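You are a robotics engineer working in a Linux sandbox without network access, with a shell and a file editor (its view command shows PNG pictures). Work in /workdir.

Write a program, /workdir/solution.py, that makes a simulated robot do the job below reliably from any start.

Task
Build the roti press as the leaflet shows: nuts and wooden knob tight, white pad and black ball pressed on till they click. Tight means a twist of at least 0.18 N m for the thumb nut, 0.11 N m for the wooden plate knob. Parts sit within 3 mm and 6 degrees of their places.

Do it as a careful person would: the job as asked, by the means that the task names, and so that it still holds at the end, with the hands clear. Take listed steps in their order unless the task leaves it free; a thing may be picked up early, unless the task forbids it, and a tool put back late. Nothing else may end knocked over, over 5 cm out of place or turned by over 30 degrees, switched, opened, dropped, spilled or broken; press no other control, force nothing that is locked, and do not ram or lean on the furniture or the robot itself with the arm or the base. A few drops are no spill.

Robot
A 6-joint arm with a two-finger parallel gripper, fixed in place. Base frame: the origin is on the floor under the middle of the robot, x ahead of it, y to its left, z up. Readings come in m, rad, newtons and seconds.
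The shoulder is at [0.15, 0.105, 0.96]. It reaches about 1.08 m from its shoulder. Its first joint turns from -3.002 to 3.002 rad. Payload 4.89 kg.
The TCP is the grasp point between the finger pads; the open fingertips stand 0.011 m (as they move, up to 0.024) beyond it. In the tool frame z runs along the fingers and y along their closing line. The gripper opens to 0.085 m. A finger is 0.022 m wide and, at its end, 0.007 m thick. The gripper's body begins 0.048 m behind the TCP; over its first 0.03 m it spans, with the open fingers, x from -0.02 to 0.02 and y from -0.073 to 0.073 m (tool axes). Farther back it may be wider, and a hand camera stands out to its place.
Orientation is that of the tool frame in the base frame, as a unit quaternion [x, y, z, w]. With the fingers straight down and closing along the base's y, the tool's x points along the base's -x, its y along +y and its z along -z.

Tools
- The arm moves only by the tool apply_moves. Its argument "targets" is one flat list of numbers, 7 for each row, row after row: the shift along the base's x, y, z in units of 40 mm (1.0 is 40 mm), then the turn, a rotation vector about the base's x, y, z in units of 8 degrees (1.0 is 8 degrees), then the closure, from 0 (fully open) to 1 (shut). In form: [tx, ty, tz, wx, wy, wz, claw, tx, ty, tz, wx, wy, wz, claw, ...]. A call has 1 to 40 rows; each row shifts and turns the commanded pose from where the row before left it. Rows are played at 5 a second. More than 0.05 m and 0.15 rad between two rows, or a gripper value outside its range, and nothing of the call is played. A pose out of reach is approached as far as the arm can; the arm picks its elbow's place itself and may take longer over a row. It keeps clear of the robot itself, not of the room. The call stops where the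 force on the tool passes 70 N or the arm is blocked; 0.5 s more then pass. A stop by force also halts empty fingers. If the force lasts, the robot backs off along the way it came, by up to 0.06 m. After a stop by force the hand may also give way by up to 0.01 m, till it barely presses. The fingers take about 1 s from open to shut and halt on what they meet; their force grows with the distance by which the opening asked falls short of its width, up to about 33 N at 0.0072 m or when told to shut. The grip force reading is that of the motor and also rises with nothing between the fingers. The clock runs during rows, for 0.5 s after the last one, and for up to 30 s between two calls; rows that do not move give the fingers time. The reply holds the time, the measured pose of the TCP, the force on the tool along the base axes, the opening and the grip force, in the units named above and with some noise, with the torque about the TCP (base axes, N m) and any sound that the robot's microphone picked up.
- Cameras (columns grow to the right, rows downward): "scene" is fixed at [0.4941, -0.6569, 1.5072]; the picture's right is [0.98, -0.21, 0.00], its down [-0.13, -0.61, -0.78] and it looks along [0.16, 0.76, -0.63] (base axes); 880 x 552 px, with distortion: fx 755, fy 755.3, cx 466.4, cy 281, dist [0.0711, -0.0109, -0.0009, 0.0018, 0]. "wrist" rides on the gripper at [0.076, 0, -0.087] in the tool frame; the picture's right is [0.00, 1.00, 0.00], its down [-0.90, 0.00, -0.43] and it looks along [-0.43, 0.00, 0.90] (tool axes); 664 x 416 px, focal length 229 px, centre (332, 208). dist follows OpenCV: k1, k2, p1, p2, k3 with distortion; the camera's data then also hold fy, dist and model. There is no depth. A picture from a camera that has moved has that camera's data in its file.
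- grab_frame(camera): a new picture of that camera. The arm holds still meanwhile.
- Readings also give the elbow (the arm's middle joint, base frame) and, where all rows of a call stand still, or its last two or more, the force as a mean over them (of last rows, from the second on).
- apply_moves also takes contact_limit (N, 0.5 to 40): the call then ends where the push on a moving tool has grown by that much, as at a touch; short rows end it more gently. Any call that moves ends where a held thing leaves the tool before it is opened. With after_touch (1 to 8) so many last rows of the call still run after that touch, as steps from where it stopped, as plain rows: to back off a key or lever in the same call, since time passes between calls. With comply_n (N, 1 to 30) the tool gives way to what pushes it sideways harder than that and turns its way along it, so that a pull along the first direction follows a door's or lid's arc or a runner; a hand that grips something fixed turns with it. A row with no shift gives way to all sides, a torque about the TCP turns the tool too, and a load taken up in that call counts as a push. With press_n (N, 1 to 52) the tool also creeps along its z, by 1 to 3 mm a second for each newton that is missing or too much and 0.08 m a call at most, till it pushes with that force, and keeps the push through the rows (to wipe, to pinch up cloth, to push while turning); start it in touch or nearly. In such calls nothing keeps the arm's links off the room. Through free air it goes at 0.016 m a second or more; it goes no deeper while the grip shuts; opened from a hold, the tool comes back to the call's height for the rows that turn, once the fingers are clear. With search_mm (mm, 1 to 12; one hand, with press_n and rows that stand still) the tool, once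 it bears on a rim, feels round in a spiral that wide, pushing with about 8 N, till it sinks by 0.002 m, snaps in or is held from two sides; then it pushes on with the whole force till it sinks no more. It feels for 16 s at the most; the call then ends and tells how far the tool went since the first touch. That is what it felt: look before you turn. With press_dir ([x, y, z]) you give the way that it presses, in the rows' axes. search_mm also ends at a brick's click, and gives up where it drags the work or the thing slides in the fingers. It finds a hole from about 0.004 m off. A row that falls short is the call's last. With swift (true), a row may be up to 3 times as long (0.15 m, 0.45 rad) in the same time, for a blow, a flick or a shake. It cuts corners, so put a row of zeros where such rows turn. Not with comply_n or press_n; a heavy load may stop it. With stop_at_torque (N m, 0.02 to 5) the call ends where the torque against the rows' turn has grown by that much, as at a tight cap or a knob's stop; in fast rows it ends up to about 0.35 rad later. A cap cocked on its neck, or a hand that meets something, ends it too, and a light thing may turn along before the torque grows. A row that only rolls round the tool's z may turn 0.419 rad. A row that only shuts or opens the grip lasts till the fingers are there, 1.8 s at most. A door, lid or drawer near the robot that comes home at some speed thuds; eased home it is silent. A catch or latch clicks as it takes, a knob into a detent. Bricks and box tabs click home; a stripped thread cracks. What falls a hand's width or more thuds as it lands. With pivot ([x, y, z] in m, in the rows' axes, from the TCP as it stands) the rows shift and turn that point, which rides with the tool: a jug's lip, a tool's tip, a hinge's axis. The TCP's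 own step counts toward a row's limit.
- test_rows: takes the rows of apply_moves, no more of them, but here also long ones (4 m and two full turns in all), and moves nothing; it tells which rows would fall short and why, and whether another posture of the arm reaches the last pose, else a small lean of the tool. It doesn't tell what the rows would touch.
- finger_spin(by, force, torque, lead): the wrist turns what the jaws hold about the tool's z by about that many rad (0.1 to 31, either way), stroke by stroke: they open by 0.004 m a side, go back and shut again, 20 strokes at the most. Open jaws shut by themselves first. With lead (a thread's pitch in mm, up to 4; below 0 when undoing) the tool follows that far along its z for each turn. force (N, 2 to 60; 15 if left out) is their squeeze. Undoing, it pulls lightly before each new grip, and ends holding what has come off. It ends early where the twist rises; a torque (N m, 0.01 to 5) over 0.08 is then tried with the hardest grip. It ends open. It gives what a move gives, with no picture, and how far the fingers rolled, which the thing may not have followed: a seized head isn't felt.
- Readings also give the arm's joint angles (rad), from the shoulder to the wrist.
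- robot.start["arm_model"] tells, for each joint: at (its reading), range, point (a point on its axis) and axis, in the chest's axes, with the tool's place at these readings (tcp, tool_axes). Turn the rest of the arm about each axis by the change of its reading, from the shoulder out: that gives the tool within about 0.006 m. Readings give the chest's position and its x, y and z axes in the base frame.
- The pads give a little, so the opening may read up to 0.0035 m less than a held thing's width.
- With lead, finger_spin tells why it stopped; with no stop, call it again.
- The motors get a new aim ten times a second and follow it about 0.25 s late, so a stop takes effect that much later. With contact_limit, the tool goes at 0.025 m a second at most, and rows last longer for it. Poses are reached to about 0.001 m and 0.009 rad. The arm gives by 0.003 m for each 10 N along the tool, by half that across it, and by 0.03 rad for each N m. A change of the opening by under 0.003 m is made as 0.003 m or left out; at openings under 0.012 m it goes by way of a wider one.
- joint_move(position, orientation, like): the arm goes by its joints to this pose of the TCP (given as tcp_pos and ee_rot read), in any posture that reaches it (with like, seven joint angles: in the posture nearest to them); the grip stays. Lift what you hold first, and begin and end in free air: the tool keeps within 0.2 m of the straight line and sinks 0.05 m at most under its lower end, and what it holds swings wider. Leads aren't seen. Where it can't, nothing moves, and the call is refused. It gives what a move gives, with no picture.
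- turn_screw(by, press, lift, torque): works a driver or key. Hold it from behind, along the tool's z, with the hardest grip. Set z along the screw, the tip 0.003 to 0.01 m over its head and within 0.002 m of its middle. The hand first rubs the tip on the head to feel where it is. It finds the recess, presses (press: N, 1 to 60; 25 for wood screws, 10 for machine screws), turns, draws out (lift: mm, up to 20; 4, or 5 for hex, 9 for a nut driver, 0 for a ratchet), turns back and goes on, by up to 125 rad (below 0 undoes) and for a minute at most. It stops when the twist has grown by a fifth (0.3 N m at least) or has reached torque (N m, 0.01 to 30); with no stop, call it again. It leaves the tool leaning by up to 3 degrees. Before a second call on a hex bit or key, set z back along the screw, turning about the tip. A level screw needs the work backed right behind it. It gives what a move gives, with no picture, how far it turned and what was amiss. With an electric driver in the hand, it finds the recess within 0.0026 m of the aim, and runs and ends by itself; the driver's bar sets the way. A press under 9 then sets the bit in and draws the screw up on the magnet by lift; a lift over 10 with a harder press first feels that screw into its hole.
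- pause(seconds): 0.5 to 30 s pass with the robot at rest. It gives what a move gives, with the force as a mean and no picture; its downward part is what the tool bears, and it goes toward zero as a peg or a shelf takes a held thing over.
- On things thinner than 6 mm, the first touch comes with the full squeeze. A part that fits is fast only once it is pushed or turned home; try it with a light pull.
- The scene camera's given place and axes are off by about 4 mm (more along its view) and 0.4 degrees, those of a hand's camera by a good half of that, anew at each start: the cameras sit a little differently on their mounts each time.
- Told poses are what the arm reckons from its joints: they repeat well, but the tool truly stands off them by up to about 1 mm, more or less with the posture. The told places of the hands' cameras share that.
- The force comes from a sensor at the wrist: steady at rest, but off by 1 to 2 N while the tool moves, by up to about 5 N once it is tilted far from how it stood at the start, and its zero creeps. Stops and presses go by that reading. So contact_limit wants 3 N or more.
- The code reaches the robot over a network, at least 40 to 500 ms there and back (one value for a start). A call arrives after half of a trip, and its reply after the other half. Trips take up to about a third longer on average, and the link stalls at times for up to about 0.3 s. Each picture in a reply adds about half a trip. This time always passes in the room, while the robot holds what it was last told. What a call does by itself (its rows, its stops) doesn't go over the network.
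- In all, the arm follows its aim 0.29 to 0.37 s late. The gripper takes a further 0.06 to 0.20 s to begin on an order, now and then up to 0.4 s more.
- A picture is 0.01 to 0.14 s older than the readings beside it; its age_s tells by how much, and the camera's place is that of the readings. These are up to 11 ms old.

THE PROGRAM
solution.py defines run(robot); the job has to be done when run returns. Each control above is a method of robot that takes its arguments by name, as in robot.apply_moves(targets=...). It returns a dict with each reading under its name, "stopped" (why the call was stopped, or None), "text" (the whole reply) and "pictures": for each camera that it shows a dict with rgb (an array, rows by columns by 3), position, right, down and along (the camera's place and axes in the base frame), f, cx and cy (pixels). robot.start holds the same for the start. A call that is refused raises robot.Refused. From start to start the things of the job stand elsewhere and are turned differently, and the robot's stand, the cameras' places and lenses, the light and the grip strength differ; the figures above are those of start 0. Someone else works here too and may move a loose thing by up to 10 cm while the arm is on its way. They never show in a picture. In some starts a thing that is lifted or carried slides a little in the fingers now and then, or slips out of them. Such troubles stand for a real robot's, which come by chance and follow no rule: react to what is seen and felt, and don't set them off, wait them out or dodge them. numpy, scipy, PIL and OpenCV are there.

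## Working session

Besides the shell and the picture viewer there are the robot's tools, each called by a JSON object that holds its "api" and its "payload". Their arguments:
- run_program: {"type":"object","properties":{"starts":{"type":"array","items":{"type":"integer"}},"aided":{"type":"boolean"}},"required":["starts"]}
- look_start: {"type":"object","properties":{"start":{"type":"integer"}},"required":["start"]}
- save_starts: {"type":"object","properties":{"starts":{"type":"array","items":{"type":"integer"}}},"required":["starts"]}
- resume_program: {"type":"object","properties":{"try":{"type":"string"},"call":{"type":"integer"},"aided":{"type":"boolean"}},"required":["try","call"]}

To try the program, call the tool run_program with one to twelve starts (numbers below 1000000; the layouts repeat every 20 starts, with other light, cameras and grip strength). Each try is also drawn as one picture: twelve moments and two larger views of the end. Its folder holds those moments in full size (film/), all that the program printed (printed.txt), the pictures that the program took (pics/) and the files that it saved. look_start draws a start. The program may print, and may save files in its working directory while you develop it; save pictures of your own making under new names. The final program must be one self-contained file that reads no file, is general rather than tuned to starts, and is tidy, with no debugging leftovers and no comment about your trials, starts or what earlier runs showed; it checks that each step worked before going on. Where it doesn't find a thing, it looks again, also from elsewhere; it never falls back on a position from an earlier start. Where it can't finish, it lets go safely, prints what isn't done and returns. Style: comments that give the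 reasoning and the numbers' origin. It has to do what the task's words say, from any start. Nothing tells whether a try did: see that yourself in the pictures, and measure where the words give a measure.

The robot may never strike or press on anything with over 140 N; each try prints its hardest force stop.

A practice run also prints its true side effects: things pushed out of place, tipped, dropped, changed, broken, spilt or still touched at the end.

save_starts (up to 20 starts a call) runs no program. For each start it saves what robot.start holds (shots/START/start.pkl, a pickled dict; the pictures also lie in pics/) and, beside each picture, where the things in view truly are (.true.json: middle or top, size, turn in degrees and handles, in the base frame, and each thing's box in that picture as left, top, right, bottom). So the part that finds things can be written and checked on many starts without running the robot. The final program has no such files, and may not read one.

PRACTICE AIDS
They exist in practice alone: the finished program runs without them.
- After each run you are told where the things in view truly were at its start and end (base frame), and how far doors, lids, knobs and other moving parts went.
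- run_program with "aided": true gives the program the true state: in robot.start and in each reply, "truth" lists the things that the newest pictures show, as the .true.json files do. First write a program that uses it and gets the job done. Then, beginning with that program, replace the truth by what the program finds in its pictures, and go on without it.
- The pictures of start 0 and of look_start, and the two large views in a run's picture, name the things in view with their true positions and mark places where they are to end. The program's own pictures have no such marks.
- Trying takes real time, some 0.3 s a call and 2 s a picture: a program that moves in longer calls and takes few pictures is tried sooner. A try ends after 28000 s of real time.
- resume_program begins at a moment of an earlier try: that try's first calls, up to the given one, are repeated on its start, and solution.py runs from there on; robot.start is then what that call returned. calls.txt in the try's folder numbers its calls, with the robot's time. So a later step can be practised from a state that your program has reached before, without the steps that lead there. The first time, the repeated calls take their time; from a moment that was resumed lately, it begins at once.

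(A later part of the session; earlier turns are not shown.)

```bash
cd /workdir && wc -l src/*.py && cat src/00_head.py src/10_geom.py src/20_models.py
```

```text
   11 src/00_head.py
  207 src/10_geom.py
  173 src/20_models.py
  210 src/30_view.py
  284 src/40_bench.py
  148 src/50_arm.py
  230 src/55_plan.py
  511 src/60_job.py
 1774 total
from functools import cached_property, lru_cache
from itertools import product

import cv2
import numpy as np
from scipy.spatial import ConvexHull
from scipy.spatial.transform import Rotation

MM = 0.001
DEG = np.pi / 180
UP = np.array([0.0, 0.0, 1.0])


# ---------------------------------------------------------------- poses and shapes
# A pose is a 4 x 4 matrix that takes a thing's own axes to the robot's base frame.

def pose(at=(0, 0, 0), turn=(0, 0, 0)):
    """The pose with its origin at a point, turned by a rotation vector."""
    T = np.eye(4)
    T[:3, :3] = Rotation.from_rotvec(turn).as_matrix()
    T[:3, 3] = at
    return T


def flat(at, yaw=0.0):
    return pose(at, (0, 0, yaw))


def shifted(T, by):
    T = T.copy()
    T[:3, 3] += by
    return T


def raised(T, by):
    return shifted(T, by * UP)


def turned(T, turn):
    """The pose turned about its own origin by a rotation vector in base axes."""
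    return shifted(pose(turn=turn) @ shifted(T, -T[:3, 3]), T[:3, 3])


def inverse(T):
    return np.linalg.inv(T)


def apply(T, points):
    return np.asarray(points, float) @ T[:3, :3].T + T[:3, 3]


def yaw_of(T):
    return np.arctan2(T[1, 0], T[0, 0])


def tilt_of(T):
    return np.arccos(np.clip(T[2, 2], -1, 1))


def turn_between(A, B):
    """The rotation vector, in base axes, that turns pose A into pose B."""
    return Rotation.from_matrix(B[:3, :3] @ A[:3, :3].T).as_rotvec()


def wrap(angle, period=2 * np.pi):
    return (angle + period / 2) % period - period / 2


def unit(v):
    return v / np.maximum(np.linalg.norm(v, axis=-1, keepdims=True), 1e-12)


def heading(yaw):
    return np.array([np.cos(yaw), np.sin(yaw), 0.0])


def apart(a, b):
    """The level distance between points."""
    return np.linalg.norm((np.asarray(a) - b)[..., :2], axis=-1)


def grid(half, step):
    """Level shifts that fill a square."""
    span = np.arange(-round(half / step), round(half / step) + 1) * step
    return np.stack(np.meshgrid(span, span, [0.0]), -1)[:, :, 0]


class Shape:
    """Convex solids, and points along the lines on them that can show as edges in a picture.

    The builders take millimetres.  Each edge point keeps its direction and the normals of the two
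    faces that meet there: a crease shows if either faces the camera, a smooth seam only where it
    is the outline.
    """

    def __init__(self, spacing=2.0):
        self.spacing = spacing
        self.edge_rows = np.zeros((0, 13))
        self.planes, self.corners = [], []
        self.points = np.zeros((0, 3))   # along all seams, seen or not: for telling what touches

    def line(self, a, b, n1=UP, n2=UP, crease=True):
        a, b = np.array(a, float), np.array(b, float)
        count = max(1, round(np.linalg.norm(b - a) / self.spacing))
        along = a + (b - a) * ((np.arange(count) + 0.5) / count)[:, None]
        rest = np.tile(np.r_[unit(b - a), n1, n2, crease], (count, 1))
        self.edge_rows = np.vstack([self.edge_rows, np.c_[along * MM, rest]])
        return self

    def loop(self, points, normal=UP):
        for a, b in zip(points, np.roll(points, -1, 0)):
            self.line(a, b, normal, normal)
        return self

    def hole(self, x, y, z, radius, normal=UP):
        return self.loop(circle(radius, z, 16) + [x, y, 0], normal)

    def groove(self, z, radius, half, normal):
        """A half-round groove along y in the face at height z that looks along 'normal'."""
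        arc = circle(radius, 0, 12)[:7, [0, 2, 1]] * (1, 1, -normal[2]) + (0, 0, z)
        for s in (1, -1):
            side = np.array([0, s, 0])
            self.line((s * radius, -half, z), (s * radius, half, z), normal, normal)
            for a, b in zip(arc, arc[1:]):
                self.line(a + half * side, b + half * side, side, side)
        return self

    def loft(self, rings, lines=True):
        """A convex solid through rings of equally many corners."""
        rings = np.array(rings, float)
        corners = rings.reshape(-1, 3) * MM
        self.corners.append(corners)
        bounds = np.c_[np.vstack([np.eye(3), -np.eye(3)]), np.r_[-corners.max(0), corners.min(0)]]
        self.planes.append(np.unique(np.vstack([ConvexHull(corners).equations, bounds]).round(6), axis=0))
        following = np.roll(rings, -1, 1)
        for a, b in ((rings, following), (rings[:-1], rings[1:])):
            shares = np.linspace(0, 1, int(np.linalg.norm(b - a, axis=-1).max() / 6) + 2)
            along = (a + (b - a) * shares[:, None, None, None]).reshape(-1, 3)
            self.points = np.unique(np.vstack([self.points, along * MM]).round(4), axis=0)
        if not lines:
            return self
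        middle = rings.mean((0, 1))

        def outward(normal, on):
            return unit(normal) * np.sign(np.sum(normal * (on - middle), -1, keepdims=True))

        sides = outward(np.cross(following[:-1] - rings[1:], following[1:] - rings[:-1]), rings[1:])
        ends = [outward(np.cross(r - r.mean(0), f - r.mean(0)).sum(0), r[0]) + 0 * r
                for r, f in ((rings[0], following[0]), (rings[-1], following[-1]))]
        faces = np.concatenate([ends[:1], sides, ends[1:]])
        for k, m in np.ndindex(rings.shape[:2]):
            seams = [(following[k, m], faces[k, m], faces[k + 1, m])]
            if k + 1 < len(rings):
                seams.append((rings[k + 1, m], sides[k, m - 1], sides[k, m]))
            for end, n1, n2 in seams:
                # Faces that meet at over 40 degrees differ enough in shade to show their seam.
                self.line(rings[k, m], end, n1, n2, n1 @ n2 < np.cos(40 * DEG))
        return self

    def box(self, x0, x1, y0, y1, z0, z1, lines=True):
        return self.loft([oblong(x0, x1, y0, y1, z) for z in (z0, z1)], lines)

    def lathe(self, profile, x=0, y=0, sides=32, lines=True):
        """A round solid about an upright axis; the profile is (radius, height) pairs."""
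        return self.loft([circle(r, z, sides) + [x, y, 0] for r, z in profile], lines)

    def roller(self, x, z, radius, y0, y1):
        """A cylinder that lies along y."""
        return self.loft([circle(radius, y, 24)[:, [0, 2, 1]] + [x, 0, z] for y in (y0, y1)])

    def bar(self, x0, x1, half, height, radius):
        """A bar along x whose long edges are rounded."""
        arcs = circle(radius, 0, 12)[np.add.outer([0, 3, 6, 9], range(4)) % 12, :2]
        section = arcs + np.array([(1, 1), (-1, 1), (-1, -1), (1, -1)])[:, None] * (half - radius, height / 2 - radius)
        return self.loft([np.c_[np.full(16, x), section.reshape(-1, 2) + (0, height / 2)] for x in (x0, x1)])

    @cached_property
    def middle(self):
        return (self.points.min(0) + self.points.max(0)) / 2

    @cached_property
    def size(self):
        return np.ptp(self.points, axis=0)

    def hides(self, eye, points):
        """Which points lie behind the solids as seen from the eye (all in the shape's own axes)."""
        hidden = np.zeros(len(points), bool)
        for planes in self.planes:
            # The solid is shrunk by 0.15 mm, so that it does not hide its own edges.
            start = planes[:, :3] @ eye + planes[:, 3] + 0.15 * MM
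            rate = (points - eye) @ planes[:, :3].T
            cut = -start / np.where(np.abs(rate) < 1e-12, 1e-12, rate)
            enters = np.where(rate < 0, cut, 0).max(1)
            hidden |= enters < np.where(rate >= 0, cut, 1).min(1).clip(max=1)
        return hidden

    def distance(self, points):
        """How far points (in the shape's own axes) are from the solids, at least; below 0 inside."""
        return np.min([(points @ p[:, :3].T + p[:, 3]).max(-1) for p in self.planes], 0)

    def edges(self, eye):
        """The edge points that show from the eye, and their directions."""
        rows = self.edge_rows
        towards = eye - rows[:, :3]
        front1 = np.sum(towards * rows[:, 6:9], 1) > 0
        front2 = np.sum(towards * rows[:, 9:12], 1) > 0
        rows = rows[(front1 != front2) | (front1 & (rows[:, 12] > 0))]
        rows = rows[~self.hides(eye, rows[:, :3])]
        return rows[:, :3], rows[:, 3:6]


def circle(radius, z, sides):
    angles = np.arange(sides) * 2 * np.pi / sides
    return np.c_[radius * np.cos(angles), radius * np.sin(angles), np.full(sides, float(z))]


def oblong(x0, x1, y0, y1, z):
    return np.array([(x0, y0, z), (x1, y0, z), (x1, y1, z), (x0, y1, z)], float)


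# ---------------------------------------------------------------- the kit and the hand
# Sizes are in mm, measured in close pictures of the parts.  Each part's origin is the middle of
# its underside as it stands in the finished press; x runs along the press, towards the long studs.

BOARD_TOP = 32      # the blocks stand on it
DISC_TOP = 45       # the lower press plate
AXLE_X = 110        # middle of each pair of blocks, from the middle of the base
BLOCK_Y = 50
HOLE_X = 16         # stud (outer) and plain pin (inner), from the middle of a block
LOW_H, TALL_H, CAP_H = 21, 49, 13
PLATE_H, PAD_H, LEVER_H = 7, 21, 15
STICKS_OUT = 10     # how far each stud or peg stands out of the face that its part sits on
KNOB_Y, BALL_X = -50.5, -122.5
TRAY_FLOOR, TRAY_RIM = 4, 13.5


def base_shape():
    """Edges are rounded and tips are domed, so they show about 2 mm under the faces they bound."""
    shape = Shape(3)
    foot, rim = (oblong(-155, 155, -84.8, 84.8, z) for z in (0, 29.5))
    shape.loft([foot, rim, oblong(-150, 150, -80, 80, BOARD_TOP)], lines=False).loop(rim)
    shape.lathe([(75, 30), (75, 42.9), (72, 44)], lines=False).loop(circle(75, 42.9, 96))
    for end, block in ((-1, LOW_H), (1, TALL_H)):
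        top = BOARD_TOP + block + CAP_H + STICKS_OUT - 2
        for y in (-BLOCK_Y, BLOCK_Y):
            # The shanks mirror the wood; only the threaded heads and the pins' tips stand out.
            shape.lathe([(3, top - 10), (3, top)], end * (AXLE_X + HOLE_X), y, 16)
            shape.lathe([(2.8, 30), (2.8, top - 10)], end * (AXLE_X + HOLE_X), y, 8, lines=False)
            shape.lathe([(2.8, 30), (2.8, top - 12), (1.7, top - 9)], end * (AXLE_X - HOLE_X), y, 8, lines=False)
            shape.hole(end * (AXLE_X - HOLE_X), y, top - 8.9, 1.7)
    return shape


def bearing_shape(length, width, height, grooved):
    """A block has the axle's groove in its top, a cap in its underside."""
    shape = Shape().box(-length / 2, length / 2, -width / 2, width / 2, 0, height)
    for x in (-HOLE_X, HOLE_X):
        shape.hole(x, 0, height, 3.35).hole(x, 0, 0, 3.35, -UP)
    return shape.groove(height * (grooved is UP), 5.3, width / 2, grooved)


def plate_shape():
    shape = Shape(3).lathe([(75, 0), (75, PLATE_H)], sides=64)
    shape.box(18.5, 61, -6, 6, 7, 27).box(-99.5, -18.5, -6, 6, 7, 27).box(-106, -68.6, -15.4, 15.4, 2, 12.4)
    shape.roller(-AXLE_X, 8.5, 7.9, -37.5, 37.5).roller(-AXLE_X, 8.5, 4.9, -59.5, 59.5)
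    return shape.lathe([(3, 7), (3, 16)], sides=16).lathe([(2.3, 7), (2.3, 16)], 0, KNOB_Y, 16)


def lever_shape():
    shape = Shape(3).bar(-134, 103, 6.85, LEVER_H, 2.3)
    shape.roller(AXLE_X, 8, 7.8, -37.5, 37.5).roller(AXLE_X, 8, 4.9, -59.5, 59.5)
    return shape.lathe([(3.7, 15), (3.7, 24)], BALL_X, 0, 16)


def nut_shape():
    return Shape().lathe([(7, 0), (7, 6)]).lathe([(12.9, 6), (12.9, 15)]).hole(0, 0, 15, 2.85).hole(0, 0, 0, 3.2, -UP)


def knob_shape():
    return Shape().lathe([(8, 0), (8, 15.5)]).lathe([(14, 15.5), (14, 26.5), (10, 31)]).hole(0, 0, 0, 2.8, -UP)


def pad_shape():
    return Shape().lathe([(12, 0), (12, PAD_H - 1.3)]).hole(0, 0, 0, 3.8, -UP)


def ball_shape():
    return Shape().lathe([(9.8, 0), (9.8, 9)]).lathe([(11, 9), (14.4, 15.4), (14.4, 27.8), (8, 34.3)]).hole(0, 0, 0, 4.2, -UP)


def tray_shape(x=165.5, y=130):
    """A rolled rim round the floor.  The corners are round, so the rim's two lines stop short of them."""
    shape = Shape(6)
    for s in (1, -1):
        shape.box(s * x, s * (x - 9), -y, y, 0, TRAY_RIM, lines=False)
        shape.box(-x, x, s * y, s * (y - 9), 0, TRAY_RIM, lines=False)
        for inset in (0, 6):
            shape.line((s * (x - inset), 15 - y, TRAY_RIM), (s * (x - inset), y - 15, TRAY_RIM))
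            shape.line((15 - x, s * (y - inset), TRAY_RIM), (x - 15, s * (y - inset), TRAY_RIM))
    return shape


def leaflet_shape():
    """An A3 sheet that leans back by 30 degrees, with the room behind it that its stand takes."""
    shape = Shape(12).loft([oblong(0, 200, -210, 210, 0), oblong(148, 152, -210, 210, 257)], lines=False)
    return shape.loop(np.array([(0, -210, 1), (0, 210, 1), (148, 210, 257), (148, -210, 257)]))


class Kind:
    """A kind of part.

    'tint' is its colour and how far that may stray, as logarithms of brightness, red over green and
    blue over green, less those of the base's steel disc.  'period' is the turn after which it looks
    the same, 0 for a round one.  A grip is (point between the pads, own axis along which the
    fingers close, width, how far the fingertips go beyond the point); the best comes first.  The
    grips are as deep as may be, so that a part that slides some way is still held.
    """

    def __init__(self, name, count, shape, tint, period, grips, weight=1.0):
        self.name, self.count, self.shape, self.tint, self.period = name, count, shape, np.array(tint), period
        self.weight = weight
        self.grips = [(np.array(at) * MM, axis, width * MM, beyond * MM) for at, axis, width, beyond in grips]

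    def lying(self, turn):
        """The pose in which it lies on a floor after a turn (a rotation vector in degrees)."""
        T = pose(turn=np.array(turn) * DEG)
        return shifted(T, -np.r_[apply(T, self.shape.middle)[:2], apply(T, self.shape.points)[:, 2].min()])

    @cached_property
    def rests(self):
        """The ways in which it stands by itself: upright, on a side, on an end, upside down."""
        turns = {0: [(0, 90, 0), (0, 180, 0)], np.pi: [(90, 0, 0), (0, 90, 0), (180, 0, 0)]}.get(self.period, [])
        return [np.eye(4)] + [self.lying(turn) for turn in turns]


WOOD = (-0.65, 0.21, -0.35), (0.85, 0.11, 0.2)
BLACK = (-1.45, 0.015, 0.0), (0.7, 0.085, 0.16)
BRASS = (-0.65, 0.24, -0.85), (0.9, 0.18, 0.42)
RED = (-0.65, 0.8, -0.05), (1.0, 0.5, 0.3)
WHITE = (0.0, 0.0, 0.0), (0.7, 0.1, 0.13)

LOW = Kind("low block", 2, bearing_shape(51.8, 19.8, LOW_H, UP), WOOD, np.pi, [((0, 0, 13), 1, 20, 9), ((0, 0, 13), 0, 52, 9)])
TALL = Kind("tall block", 2, bearing_shape(51.8, 19.8, TALL_H, UP), WOOD, np.pi, [((0, 0, 38), 1, 20, 10), ((0, 0, 38), 0, 52, 10)])
CAP = Kind("cap", 4, bearing_shape(51.4, 19.4, CAP_H, -UP), BLACK, np.pi, [((0, 0, 7.5), 0, 52, 5.4), ((0, 0, 7.5), 1, 20, 5.4)])
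PLATE = Kind("upper plate", 1, plate_shape(), WHITE, 2 * np.pi, [((-30, 0, 19), 1, 14, 8)], weight=6.0)
LEVER = Kind("lever", 1, lever_shape(), RED, 2 * np.pi, [((20, 0, 8), 1, 14, 5.9)], weight=2.6)
NUT = Kind("thumb nut", 4, nut_shape(), BRASS, 0, [((0, 0, 10.5), 1, 26, 8.4)])
KNOB = Kind("wooden knob", 1, knob_shape(), WOOD, 0, [((0, 0, 21), 1, 28, 11)])
PAD = Kind("white pad", 1, pad_shape(), WHITE, 0, [((0, 0, 13), 1, 24, 9)])
BALL = Kind("black ball", 1, ball_shape(), BLACK, 0, [((0, 0, 22), 1, 32, 13)])
KINDS = (PLATE, LEVER, LOW, TALL, CAP, NUT, KNOB, PAD, BALL)

BASE_SHAPE, LEAFLET_SHAPE, TRAY_SHAPE = base_shape(), leaflet_shape(), tray_shape()
NEAR_SEAT = Shape().lathe([(45, 0), (45, 50)], sides=12, lines=False)
DISC_SHAPE = Shape(3).loop(circle(75, 0, 96))

# The hand camera in tool axes, as the robot's description gives it.
CAMERA_ON_TOOL = pose((0.07575, 0, -0.087), Rotation.from_euler("YZ", (-25.57, 90), degrees=True).as_rotvec())


def finger_reach(opening):
    """How far the fingertips stand beyond the TCP: they swing on 57.5 mm links, 11 mm when open."""
    return np.sqrt(0.0575 ** 2 - (opening / 2 - 0.0055) ** 2) - 0.033


@lru_cache(None)
def fingers_in_view(opening_mm):
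    """The fingers and their links, drawn amply, for masking them in the hand camera's pictures."""
    half, tip = opening_mm / 2, finger_reach(opening_mm * MM) / MM
    shape = Shape()
    for s in (1, -1):
        shape.loft([oblong(-11, 11, s * half, s * (half + 7), tip),
                    oblong(-11, 11, s * half, s * (half + 19), tip - 38)], lines=False)
        shape.loft([oblong(-20, 20, s * (half - 1), s * (half + 40), tip - 38),
                    oblong(-20, 20, 0, s * 75, -70)], lines=False)
    return shape


@lru_cache(None)
def hand_shape(opening_mm):
    """The whole hand, for keeping clear: fingers, links, body, camera, and the box opposite the camera."""
    half, tip = opening_mm / 2, finger_reach(opening_mm * MM) / MM
    shape = Shape()
    for s in (1, -1):
        for rings in ([(9, 7, tip), (11, 7, tip - 3), (11, 7, tip - 8)], [(11, 14, tip - 8), (11, 17, tip - 37)]):
            shape.loft([oblong(-x, x, s * half, s * (half + thick), z) for x, thick, z in rings], lines=False)
        shape.loft([oblong(-20, 20, s * half, s * (half + 30), tip - 37), oblong(-20, 20, 0, s * 73, -50),
                    oblong(-20, 20, 0, s * 73, -95)], lines=False)
    shape.lathe([(41, -150), (41, -85)], sides=12, lines=False).box(-63, -37, -22, 22, -148, -88, lines=False)
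    return shape.loft([oblong(37, 106, -19, 19, -125), oblong(58, 106, -19, 19, -92),
                       oblong(72, 93, -19, 19, -76)], lines=False)
```

```bash
cd /workdir && cat src/60_job.py
```

```text
# ---------------------------------------------------------------- the job

def trace(*words):
    pass


class Trouble(Exception):
    """A step did not go as it should; 'at' is where to look before it is tried again."""

    def __init__(self, what, at=None):
        super().__init__(what)
        self.at = at


class Job:
    def __init__(self, robot):
        self.robot = robot
        self.arm, self.bench = Arm(robot), Bench()
        self.plan = Planner(self.arm, self.bench)
        self.held = self.grasp = None
        self.steps, self.done = leaflet_steps(), 0
        self.fan = []   # tool poses that together see the whole table

    # ---- getting about

    def load(self):
        return self.held and (self.held.shape, self.grasp.hold)

    def check(self, stopped=None):
        """Raises if the held part is gone or a move was cut short."""
        if self.held and self.arm.opening < self.grasp.width - 5 * MM:
            name, self.held = self.held.kind.name, None
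            raise Trouble(f"the {name} slipped out of the fingers", self.arm.tool[:3, 3])
        if stopped:
            raise Trouble(f"a move was stopped: {stopped}", self.arm.tool[:3, 3])

    def go(self, goal):
        stations = goal is not None and self.plan.route(goal, self.arm.span, self.load())
        if not stations:
            raise Trouble("there is no clear way")
        self.check(self.arm.move(*stations))

    def look_down(self, points, facing, height):
        """A picture from over the first of the points that the camera can get over."""
        tools = (self.plan.viewpoint(point, facing, height, self.arm.span, self.load()) for point in points)
        self.go(next((tool for tool in tools if tool is not None), None))
        return self.arm.look()

    def mask_held(self, view):
        if self.held:
            view.clear &= ~view.outline(self.held.shape, view.tool @ self.grasp.hold, grow=3)
        return view

    # ---- finding things

    def ring(self, azimuth, radius, lean=0.0):
        """At this height the fingertips pass 0.06 m over the leaflet of a 0.74 m table."""
        return pointing(Arm.SHOULDER + radius * heading(azimuth) + 0.11 * UP, azimuth, lean)

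    def views_from(self, tools):
        views = []
        for tool in tools:
            if np.linalg.norm(self.arm.tool - tool) > 0.02:
                self.check(self.arm.move(tool))
            views.append(self.mask_held(self.arm.look()))
        return views

    def survey(self):
        """Finds base, table, leaflet, parts and trays, and on the way the hand camera's true mount."""
        arm, bench = self.arm, self.bench
        arm.move(raised(arm.tool, max(0, 1.07 - arm.tool[2, 3])), rest=0)
        # The fixed camera looks at the work, so its aim tells which way to turn first.
        scene = View(self.robot.start["pictures"]["scene"])
        aim = scene.on_level([scene.centre], 0.74)[0]
        self.fan = [self.ring(arm.outward(aim) + turn * DEG, 0.46) for turn in (-25, 0, 25, 50)]
        views = self.views_from(self.fan)
        T = bench.find_base(views, aim, [0.74], 0.48)
        if T is None:
            more = [self.ring(arm.outward(aim) + turn * DEG, 0.46) for turn in (75, 37, 12, -12, -50)]
            self.fan, views = self.fan + more, views + self.views_from(more)
            T = bench.find_base(views, aim, [0.70, 0.72, 0.74, 0.76, 0.78], 0.6)
        if T is None:
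            raise Trouble("the base was not found")
        bench.calibrate(views, T)
        support = bench.find_leaflet(views)
        trace('leaflet', support)
        # Turning the hand shows the mount's sideways error, leaning it the error along the fingers.
        centre, outward = bench.base.T[:3, 3] + 0.045 * UP, arm.outward(bench.base.T[:3, 3])
        close = []
        for turn, lean, ahead in ((-100, 0, 0), (0, 25, -0.11), (0, -25, 0.05), (90, 0, 0)):
            eye = centre + 0.23 * UP + ahead * heading(outward)
            tool = pointing(eye, outward + turn * DEG, lean * DEG) @ pose(-CAMERA_ON_TOOL[:3, 3])
            while self.plan.room(tool, 0.085, bench.things()) < 0.025:
                tool = raised(tool, 0.02)
            self.go(arm.within_reach(tool))
            close.append(self.arm.look())
        arm.mount, support = bench.calibrate(close + views, bench.base.T)
        trace('base', bench.base.T, support, 'mount', arm.mount[:3, 3] * 1e3)
        bench.find_leaflet(views)
        bench.find_table([bench.mask_leaflet(view) for view in views])
        outer = [self.ring(outward + turn * DEG, 0.73, 15 * DEG) for turn in (36, 18, 0, -15, -30, -45)]
        outer = [tool for tool in outer if bench.inside(tool[:3, 3]) > -0.08]
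        self.go(outer[0])
        self.fan, views = self.fan + outer, views + self.views_from(outer)
        bench.find_table([bench.mask_leaflet(view) for view in views])
        self.take_stock(views, centre, 0.8)
        bench.find_trays(views)
        trace('trays', *[t.T for t in bench.trays], *[t.score for t in bench.trays])

    def missing(self):
        have = [part.kind for part in self.bench.loose + self.bench.fitted + [self.held] if part]
        return {kind: kind.count - have.count(kind) for kind in KINDS if have.count(kind) < kind.count}

    def take_stock(self, views, around, half):
        """Forgets the loose parts that are not where they were, and looks for all that are missing."""
        bench = self.bench
        for part in list(bench.loose):
            seeing = best_views(views, part.middle)
            if len(seeing) > 1 and np.abs(part.middle - around)[:2].max() < half - 0.04:
                part.T, score = bench.judge(seeing, part.kind, part.T)
                if score < 0.55:
                    bench.loose.remove(part)
        bench.find_parts([bench.mask_leaflet(view) for view in views], self.missing(), around, half)
        trace('stock', *[f'{p.kind.name}:{p.score:.2f}' for p in bench.loose if p.score < 0.8], 'missing', [k.name for k in self.missing()])

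    def look_again(self, at):
        """Looks from three sides round a point; if parts are missing then, over the whole table."""
        if not self.held:
            self.arm.aim_fingers(0.085)
        if at is not None:
            at, outward = np.r_[at[:2], self.bench.level], self.arm.outward(at)
            aside = 0.2 if self.held and self.held.kind is PLATE else 0.07
            views = [self.mask_held(self.look_down([at + aside * heading(outward + turn * DEG), at], outward, 0.28))
                     for turn in (-90, 180, 90)]
            self.find_base_again(views)
            self.take_stock(views, at, 0.22)
        if at is None or self.missing():
            self.go(self.fan[0])
            views = self.views_from(self.fan)
            self.find_base_again(views)
            self.take_stock(views, self.bench.base.T[:3, 3], 0.8)
            self.bench.find_trays(views)

    def fit_base(self, views, T, spreads, reaches=(4, 3, 2, 1.5, 1.5)):
        hiding = [(part.shape, T @ inverse(self.bench.base.T) @ part.T) for part in self.bench.fitted]
        return refine(views, BASE_SHAPE, T, spreads, hiding, reaches)

    def find_base_again(self, views):
        """The base is loose too, and may have been pushed."""
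        bench = self.bench
        views = best_views(views, bench.base.middle)
        if len(views) > 1:
            T, support = self.fit_base(views, bench.base.T, (3, 3, 0, 0, 0, 2))
            if support < 0.5:
                poses = [turned(bench.base.T, turn * DEG * UP) for turn in range(-45, 46, 3)]
                found = self.fit_base(views, scan(views, BASE_SHAPE, poses, 0.13, 5 * MM, 2)[1], (5, 5, 0, 0, 0, 3))
                T, support = max(found, (T, support), key=lambda f: f[1])
            trace('base again', T, support)
            if support > 0.4:
                bench.move_base(T)

    # ---- taking and setting down

    def pick(self, part, choose):
        """Takes a part with the grasp that choose() gives for it."""
        arm, bench, kind = self.arm, self.bench, part.kind
        grasp = choose()
        arm.aim_fingers(max(grasp.opening, 0.045))
        # The whole part has to be in the picture, or a long one's place along itself stays unknown.
        facing, length = facing_of(grasp.onto(part.T)), part.shape.size.max()
        overhead = self.look_down([part.middle - 0.1 * length * heading(facing)], facing, max(0.17, 1.2 * length))
        poses = [turned(part.T, turn * DEG * UP) for turn in ((0, -4, 4) if kind.period else (0,))]
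        T = scan([overhead], kind.shape, poses, 0.008, 2 * MM)[1]
        T, score = bench.judge([overhead], kind, T, (3, 3, 0, 0, 0, 4))
        trace('overhead', kind.name, T, score, (T - part.T)[:3, 3] * 1e3)
        if score < 0.4:
            bench.loose.remove(part)
            raise Trouble(f"the {kind.name} is no longer where it was", part.middle)
        moved, part.T = apart(T[:3, 3], part.T[:3, 3]) > 2 * MM, T
        grasp = choose() if moved else grasp
        if grasp is None:
            raise Trouble(f"the {kind.name} has been moved", part.middle)
        arm.aim_fingers(grasp.opening)
        self.go(raised(grasp.onto(T), grasp.above))
        # Two views that far apart give the height as well.
        part.T, both = bench.judge([overhead, arm.look()], kind, T, (2, 2, 3, 0, 0, 3), (5, 3, 2, 1.5, 1.5))
        trace('both', part.T, both, 'over floor', (part.T[2, 3] - bench.floor(part.middle)) * 1e3, 'cost', grasp.cost)
        if both < score / 2:
            raise Trouble(f"the {kind.name} has been moved", part.middle)
        tool, empty = grasp.onto(part.T), arm.lift
        if arm.move(raised(tool, grasp.above - 6 * MM), tool, rest=0, contact_limit=6):
            # A finger has met a rim or the like; 5 mm of the part between the fingers will still do.
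            arm.move(raised(arm.tool, 1.5 * MM), rest=1)
            if (arm.tool - tool)[2, 3] > max(grasp.above - Grasp.CLEAR - 5 * MM, 2.5 * MM):
                self.plan.failed.append(tool)
                arm.move(raised(tool, grasp.above), rest=0)
                raise Trouble(f"the fingers met something beside the {kind.name}", part.middle)
        arm.grip(0, rest=2)
        if abs(arm.opening - grasp.width) > 4 * MM:
            self.plan.failed.append(tool)
            arm.grip(grasp.opening)
            arm.move(raised(tool, grasp.above), rest=0)
            raise Trouble(f"the fingers did not shut on the {kind.name}", part.middle)
        view = arm.look()
        along = 2 if length < 0.1 else 0.3
        T, support = refine([view], kind.shape, turned(part.T, grasp.skew * UP), (along, 2, 0, 0, 0, 3 * (kind.period > 0)))
        grasp.hold = inverse(view.tool) @ T
        bench.loose.remove(part)
        self.held, self.grasp = part, grasp
        trace('gripped', (T - part.T)[:3, 3] * 1e3, support, 'hold', grasp.hold[:3, 3] * 1e3)
        self.check(arm.move(raised(arm.tool, min(grasp.above, 0.025)), step=0.015, rest=0))
        trace('load', empty - arm.lift)
        if empty - arm.lift > kind.weight + 2.5:
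            # It is caught on something, and that is coming up with it.
            arm.move(view.tool, step=0.005, rest=1)
            part.stuck = True
            bench.loose.append(self.let_go(grasp.opening - grasp.width))
            raise Trouble(f"the {kind.name} is stuck", part.middle)

    def fit_held(self, view, starts, spreads):
        """The best fit of the held part as (motion, support).

        A motion is a shift and a turn about the grip point, in the tool's axes.
        """
        free = np.eye(6)[np.array(spreads) > 0]
        fits = []
        for start in starts:
            def scene(x):
                return [(view, view.pose, self.held.shape, view.tool @ self.moved_hold(start + x @ free), ())]

            x, support = adjust(scene, free @ spreads)
            fits.append((start + x @ free, support))
        return max(fits, key=lambda fit: fit[1])

    def moved_hold(self, motion):
        centre = apply(self.grasp.hold, self.held.kind.grips[0][0])
        return pose(centre + motion[:3], motion[3:]) @ shifted(self.grasp.hold, -centre)

    def check_hold(self, view):
        """Allows for a slide between the pads; False if the part is not seen in a known way."""
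        grasp, kind = self.grasp, self.held.kind
        starts = [np.array([x, 0, z, 0, 0, 0]) * MM for x, z in ((0, 0), (0, 4), (0, 8), (0, 12), (3, 0), (-3, 0))]
        slide, support = self.fit_held(view, starts, (4 * MM, 0, 5 * MM, 0, 0, 0))
        # A fit is good to 0.2 mm across the line of sight, but only to 1 mm along it.
        sight = np.r_[unit(apply(grasp.hold, kind.shape.middle) - CAMERA_ON_TOOL[:3, 3]), 0, 0, 0]
        along = slide @ sight
        slid = np.linalg.norm(slide - along * sight) > 0.6 * MM or abs(along) > 3.3 * MM
        trace('in hand', slide[:3] * 1e3, support, 'slid', slid)
        # The lever's narrow bar tells too little of its place; its round axle finds the slots by itself.
        if slid and support > 0.45 and kind is not LEVER:
            grasp.hold = self.moved_hold(slide - sight * min(0, slide[2]) / sight[2])   # nothing slides upwards
        if kind is BALL:
            # The ball can also roll between the fingers; its flat top shows that.
            starts = [np.r_[0, 0, 0, turn] for turn in grid(6 * DEG, 6 * DEG).reshape(-1, 3)]
            roll, better = self.fit_held(view, starts, (0, 0, MM, 3 * DEG, 3 * DEG, 0))
            trace('rolled', np.degrees(roll[3:]), better)
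            if better > support + 0.1:
                grasp.hold, support = self.moved_hold(roll), better
        return support > 0.42

    def let_go(self, spare=8 * MM):
        """Opens and rises clear of the part, which keeps the pose that it has in the hand."""
        part, self.held = self.held, None
        part.T = self.arm.tool @ self.grasp.hold
        self.arm.grip(self.grasp.width + spare)
        self.arm.move(self.arm.within_reach(raised(self.arm.tool, self.grasp.above + 0.01)), step=0.02)
        return part

    def set_down(self, seat=None, away_from=None):
        """Sets the held part on a free spot."""
        part, grasp = self.held, self.grasp
        part.T = self.arm.tool @ grasp.hold
        T = self.plan.free_spot(part, grasp, seat, away_from)
        T = self.plan.free_spot(part, grasp) if T is None else T
        if T is None:
            raise Trouble("there is no free spot")
        trace('set down', part.kind.name, T)
        tool = grasp.tool(T)
        # The last 0.06 m go by feel, in case a part has been moved there.
        self.go(self.arm.within_reach(raised(tool, 0.06)))
        self.arm.move(raised(tool, 0.02), raised(tool, -0.01), rest=0, contact_limit=5)
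        self.check()
        trace('touch', (self.arm.tool - tool)[:3, 3] * 1e3)
        if (self.arm.tool - tool)[2, 3] > 0.012:
            self.arm.move(raised(self.arm.tool, 0.03), rest=0)
            raise Trouble("something lies on the spot", T[:3, 3])
        self.let_go(0.012)
        part.T = flat((*part.T[:2, 3], T[2, 3]), yaw_of(part.T))
        self.bench.loose.append(part)

    def shift(self, part, seat=None, away_from=None, depth=0):
        """Moves a part to a better spot, or, if it is hemmed in, first the one that is in the way."""
        if self.plan.any_grasp(part):
            self.pick(part, lambda: self.plan.any_grasp(part))
            return self.set_down(seat, away_from)
        blockers = self.plan.in_the_way(part)
        if not blockers or depth > 2:
            self.plan.failed.clear()
            raise Trouble(f"the {part.kind.name} cannot be grasped", part.middle)
        self.shift(blockers[0], next(s for s in self.steps[::-1] if s.kind is blockers[0].kind), part.middle, depth + 1)

    def fetch(self, seat):
        """Takes a part for the seat; one that the upright hand cannot get at is first brought nearer."""
        for _ in range(5):
            parts = sorted((part for part in self.bench.loose if part.kind is seat.kind and not part.stuck),
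                           key=lambda part: apart(part.middle, Arm.SHOULDER))
            if not parts:
                raise Trouble(f"no {seat.kind.name} that can be taken is in sight")
            for part in parts:
                if self.plan.direct(part, part.T, seat):
                    return self.pick(part, lambda: self.plan.direct(part, part.T, seat))
            self.shift(next((part for part in parts if self.plan.any_grasp(part)), parts[0]), seat)
        raise Trouble(f"no {seat.kind.name} can be grasped upright")

    # ---- fitting

    def aim(self, seat):
        """Looks straight down on the seat; returns the pose that the held part has to get."""
        bench, grasp, kind = self.bench, self.grasp, seat.kind
        turn = self.plan.seating(seat, grasp)[1]
        carrier, T = self.plan.seat_pose(seat)
        hover = raised(grasp.tool(turned(T, turn * UP)), seat.slide + 0.025)
        height = (hover @ CAMERA_ON_TOOL)[2, 3] - T[2, 3]
        points = [T[:3, 3] - (kind is LEVER) * 0.05 * heading(facing_of(hover))]
        if kind is PLATE:
            # The plate hides all that is under it, so the base is seen from beside.
            points, height = sorted(apply(T, [(0, -0.19, 0), (0, 0.19, 0)]), key=lambda p: apart(p, Arm.SHOULDER)), 0.24
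        view = self.look_down(points, facing_of(hover), max(height, 0.17))
        if not self.check_hold(view) and not self.held.regrasped:
            self.held.regrasped = True
            self.set_down(seat)
            raise Trouble(f"the {kind.name} has shifted in the fingers", bench.loose[-1].middle)
        # First all of what carries the seat, then what is nearest to the seat.
        self.mask_held(view)
        hiding = [(part.shape, part.T) for part in bench.fitted if part is not carrier]
        if seat.on:
            # Plate and lever have 2.5 mm of play each way along their axles.
            found, support = max((refine([view], carrier.shape, carrier.T @ pose((0, y * MM, 0)),
                                         (1.5, 2, 0, 0, 0, 0.7), hiding) for y in (-2, 0, 2)), key=lambda f: f[1])
        else:
            found, support = self.fit_base([view], carrier.T, (2, 2, 0, 0, 0, 0.7), (6, 4, 3, 2, 1.5))
        trace('carrier', inverse(bench.base.T) @ found, support)
        if support < 0.5:
            raise Trouble("the press is no longer where it was", bench.base.middle)
        if not seat.on:
            bench.move_base(found)
        if kind not in (PLATE, LEVER):
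            view.clear &= view.outline(NEAR_SEAT, found @ pose(seat.at))
            local, support = refine([view], carrier.shape, found, (0.7, 0.7, 0, 0, 0, 0), hiding, (2, 1.5, 1.5))
            trace('local', (local - found)[:3, 3] * 1e3, support)
            found = local
        return found @ flat(seat.at, turn)

    def height_over(self, T):
        return (self.arm.tool @ self.grasp.hold)[2, 3] - T[2, 3]

    def lower_onto(self, seat, T):
        """Lowers the held part onto its studs, feeling round for them if it lands on top."""
        arm, tool = self.arm, self.grasp.tool(T)
        # A thread takes hold 6 mm over the seat and a snap 2 mm over it; a miss stops at the stud's top.
        home = (7.3 if seat.torque else 4.5 if seat.clicks else 12 if seat.kind is LEVER else 3) * MM
        self.go(raised(tool, seat.slide + 0.01))
        arm.settle(raised(tool, seat.slide + 0.01))
        arm.move(raised(tool, -3 * MM), rest=0, contact_limit=4 if seat.kind.period == 0 else 6)
        trace('touch', (arm.tool @ self.grasp.hold - T)[:3, 3] * 1e3)
        # Rubbing on a stud can end the move as well; a search would then drag the press about, so it comes last.
        for push in ({"press_n": 8}, {"press_n": 10, "search_mm": 3}, {"press_n": 10, "search_mm": 5}, None):
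            self.check()
            if self.height_over(T) > home:
                self.check_hold(arm.look())   # a part that has slid down seems to stand too high
            if self.height_over(T) < home:
                return
            if push is None or (seat.kind in (PLATE, LEVER) and "search_mm" in push):
                break
            # Pressing, the tool creeps about 2 mm a row.
            rows = 6 if "search_mm" in push else min(40, 5 + int(self.height_over(T) / (2 * MM)))
            arm.play(arm.still(rows), **push)
            trace('search', (arm.tool @ self.grasp.hold - T)[:3, 3] * 1e3)
        arm.move(raised(arm.tool, seat.slide + 0.015 - self.height_over(T)), step=0.01, rest=0)
        # It may sit in the fingers otherwise than it seems, so the next try begins with a new grasp.
        self.set_down(seat)
        raise Trouble(f"the {seat.kind.name} did not go on", self.bench.loose[-1].middle)

    def screw(self, seat, T):
        """Runs the part down its thread in long strokes of the wrist, then tightens it."""
        arm, (at, _, width, _) = self.arm, seat.kind.grips[0]
        centre = (arm.tool @ self.grasp.hold)[:3, 3]
        if apart(centre, T[:3, 3]) < 1.2 * MM:
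            centre[:2] = T[:2, 3]
        # The hand lets go and centres itself on the stud, or it would drag the press round as it turns.
        self.held = None
        arm.grip(width + 8 * MM)
        # The part stands 6 mm up on its thread, so fingertips at the height of its seated head's middle span the head.
        tool = pointing((*centre[:2], T[2, 3] + at[2] + finger_reach(width)), facing_of(arm.tool))
        arm.move(tool, rest=1)
        arm.settle(tool)
        # Each thread is six turns long at 1 mm a turn; the last half turn is left to finger_spin.
        left, end, stopped = 5.5 * 2 * np.pi, Arm.ROLL - 0.05, None
        while left > 0.1 and not stopped:
            stroke = min(left, 2 * end)
            arm.play(arm.roll(-end - arm.reply["joint angles"][-1]) + [arm.row(-UP * MM * stroke / (2 * np.pi))])
            start = arm.reply["joint angles"][-1]
            arm.grip(width - 3 * MM)
            stopped = arm.play(arm.roll(stroke), stop_at_torque=0.12)
            left -= arm.reply["joint angles"][-1] - start
            arm.grip(width + 8 * MM)
        arm.play(arm.roll(-0.8 - arm.reply["joint angles"][-1]))
        for _ in range(5):
            tight = arm.spin(9.0, 1.4 * seat.torque)
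            if tight:
                break
        # On a knurl the reading jumps by 0.1 N m, which can end the turning early; hence two firmer goes.
        for _ in range(2 * tight):
            arm.spin(0.5, 2 * seat.torque)
        trace('screwed', left, (arm.tool @ self.grasp.hold - T)[:3, 3] * 1e3)
        arm.grip(width + 8 * MM)
        arm.move(raised(tool, 0.03), step=0.02)
        return tight

    def press(self, part, clicks):
        """Pushes on the part's flat top with the shut fingertips till it clicks; a grip would slide at about 30 N."""
        arm = self.arm
        top = part.T[:3, 3] + (part.shape.size[2] + finger_reach(0)) * UP
        tool = pointing(top, facing_of(arm.tool))
        arm.grip(0)
        arm.move(raised(tool, 8 * MM), rest=1)
        arm.move(raised(tool, -6 * MM), rest=0, contact_limit=4)
        trace('on top', (arm.tool - tool)[:3, 3] * 1e3)
        for force in (14, 24, 34, 46):
            if arm.clicks == clicks:
                arm.play(arm.still(8), press_n=force)
                trace('pressed', force, (arm.tool - tool)[:3, 3] * 1e3)
        # The arm's aim lies 0.3 mm a newton under where it stands, so it gets less far than it is sent.
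        arm.move(raised(arm.tool, 0.03), step=0.01, rest=0)
        arm.grip(self.grasp.opening, rest=1)
        return arm.clicks > clicks

    def locate(self, kind, T):
        """Finds a part that has just been put on; True if it is where it belongs."""
        long = kind in (PLATE, LEVER)
        for overhead in ((True,) if long else (False, True)):
            view = self.look_down([T[:3, 3]], facing_of(self.arm.tool), 0.3 if long else 0.17) if overhead else self.arm.look()
            found, score = self.bench.judge([view], kind, T, (3, 3, 0, 0, 0, 2), (6, 4, 3, 2, 1.5))
            off = inverse(T) @ found
            trace('placed', off[:3, 3] * 1e3, np.degrees(yaw_of(off)), score)
            if score > 0.4 and np.abs(off[:2, 3]).max() < 3.5 * MM and abs(yaw_of(off)) < 3 * DEG:
                return True
        return False

    def fit(self, seat):
        if not self.held:
            self.fetch(seat)
        part, clicks = self.held, self.arm.clicks
        T = self.aim(seat)
        self.lower_onto(seat, T)
        if seat.torque:
            fast = self.screw(seat, T)
        else:
            self.let_go()
            fast = seat.clicks and self.press(part, clicks)
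        # A tight thread or a click proves that a part is on; all else has to be seen.
        if not fast and not self.locate(part.kind, T):
            raise Trouble(f"the {seat.kind.name} is not on its seat", T[:3, 3])
        part.T = T
        self.bench.fitted.append(part)
        if (seat.torque or seat.clicks) and not fast:
            print(f"not done: the {seat.kind.name} is on, but it did not", "get tight" if seat.torque else "click")

    def build(self):
        self.survey()
        troubles, trouble = 0, None
        while self.done < len(self.steps):
            trace('=== step', self.done, self.steps[self.done].kind.name)
            try:
                if trouble and (trouble.at is not None or not self.held):
                    self.look_again(trouble.at)
                self.fit(self.steps[self.done])
                self.done, troubles, trouble = self.done + 1, 0, None
            except Trouble as new:
                trace('TROUBLE', new)
                troubles, trouble = troubles + 1, new
                if troubles > 4:
                    raise
                print(f"trying again: {trouble}")

    def leave(self):
        """Puts down what is still held and takes the hand clear of the press."""
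        if self.held:
            try:
                self.set_down()
            except Trouble:
                if self.held:
                    self.arm.move(raised(self.arm.tool, -0.3), rest=0, contact_limit=5)
                    self.let_go()
        if self.bench.base:
            self.look_down([self.bench.base.middle], self.arm.outward(self.bench.base.middle), 0.25)


def run(robot):
    job = Job(robot)
    try:
        job.build()
    except (Trouble, robot.Refused) as trouble:
        print(f"stopped: {trouble}")
        print("not fitted:", ", ".join(seat.kind.name for seat in job.steps[job.done:]))
    try:
        job.leave()
    except (Trouble, robot.Refused) as trouble:
        print(f"could not clear the hand: {trouble}")
```

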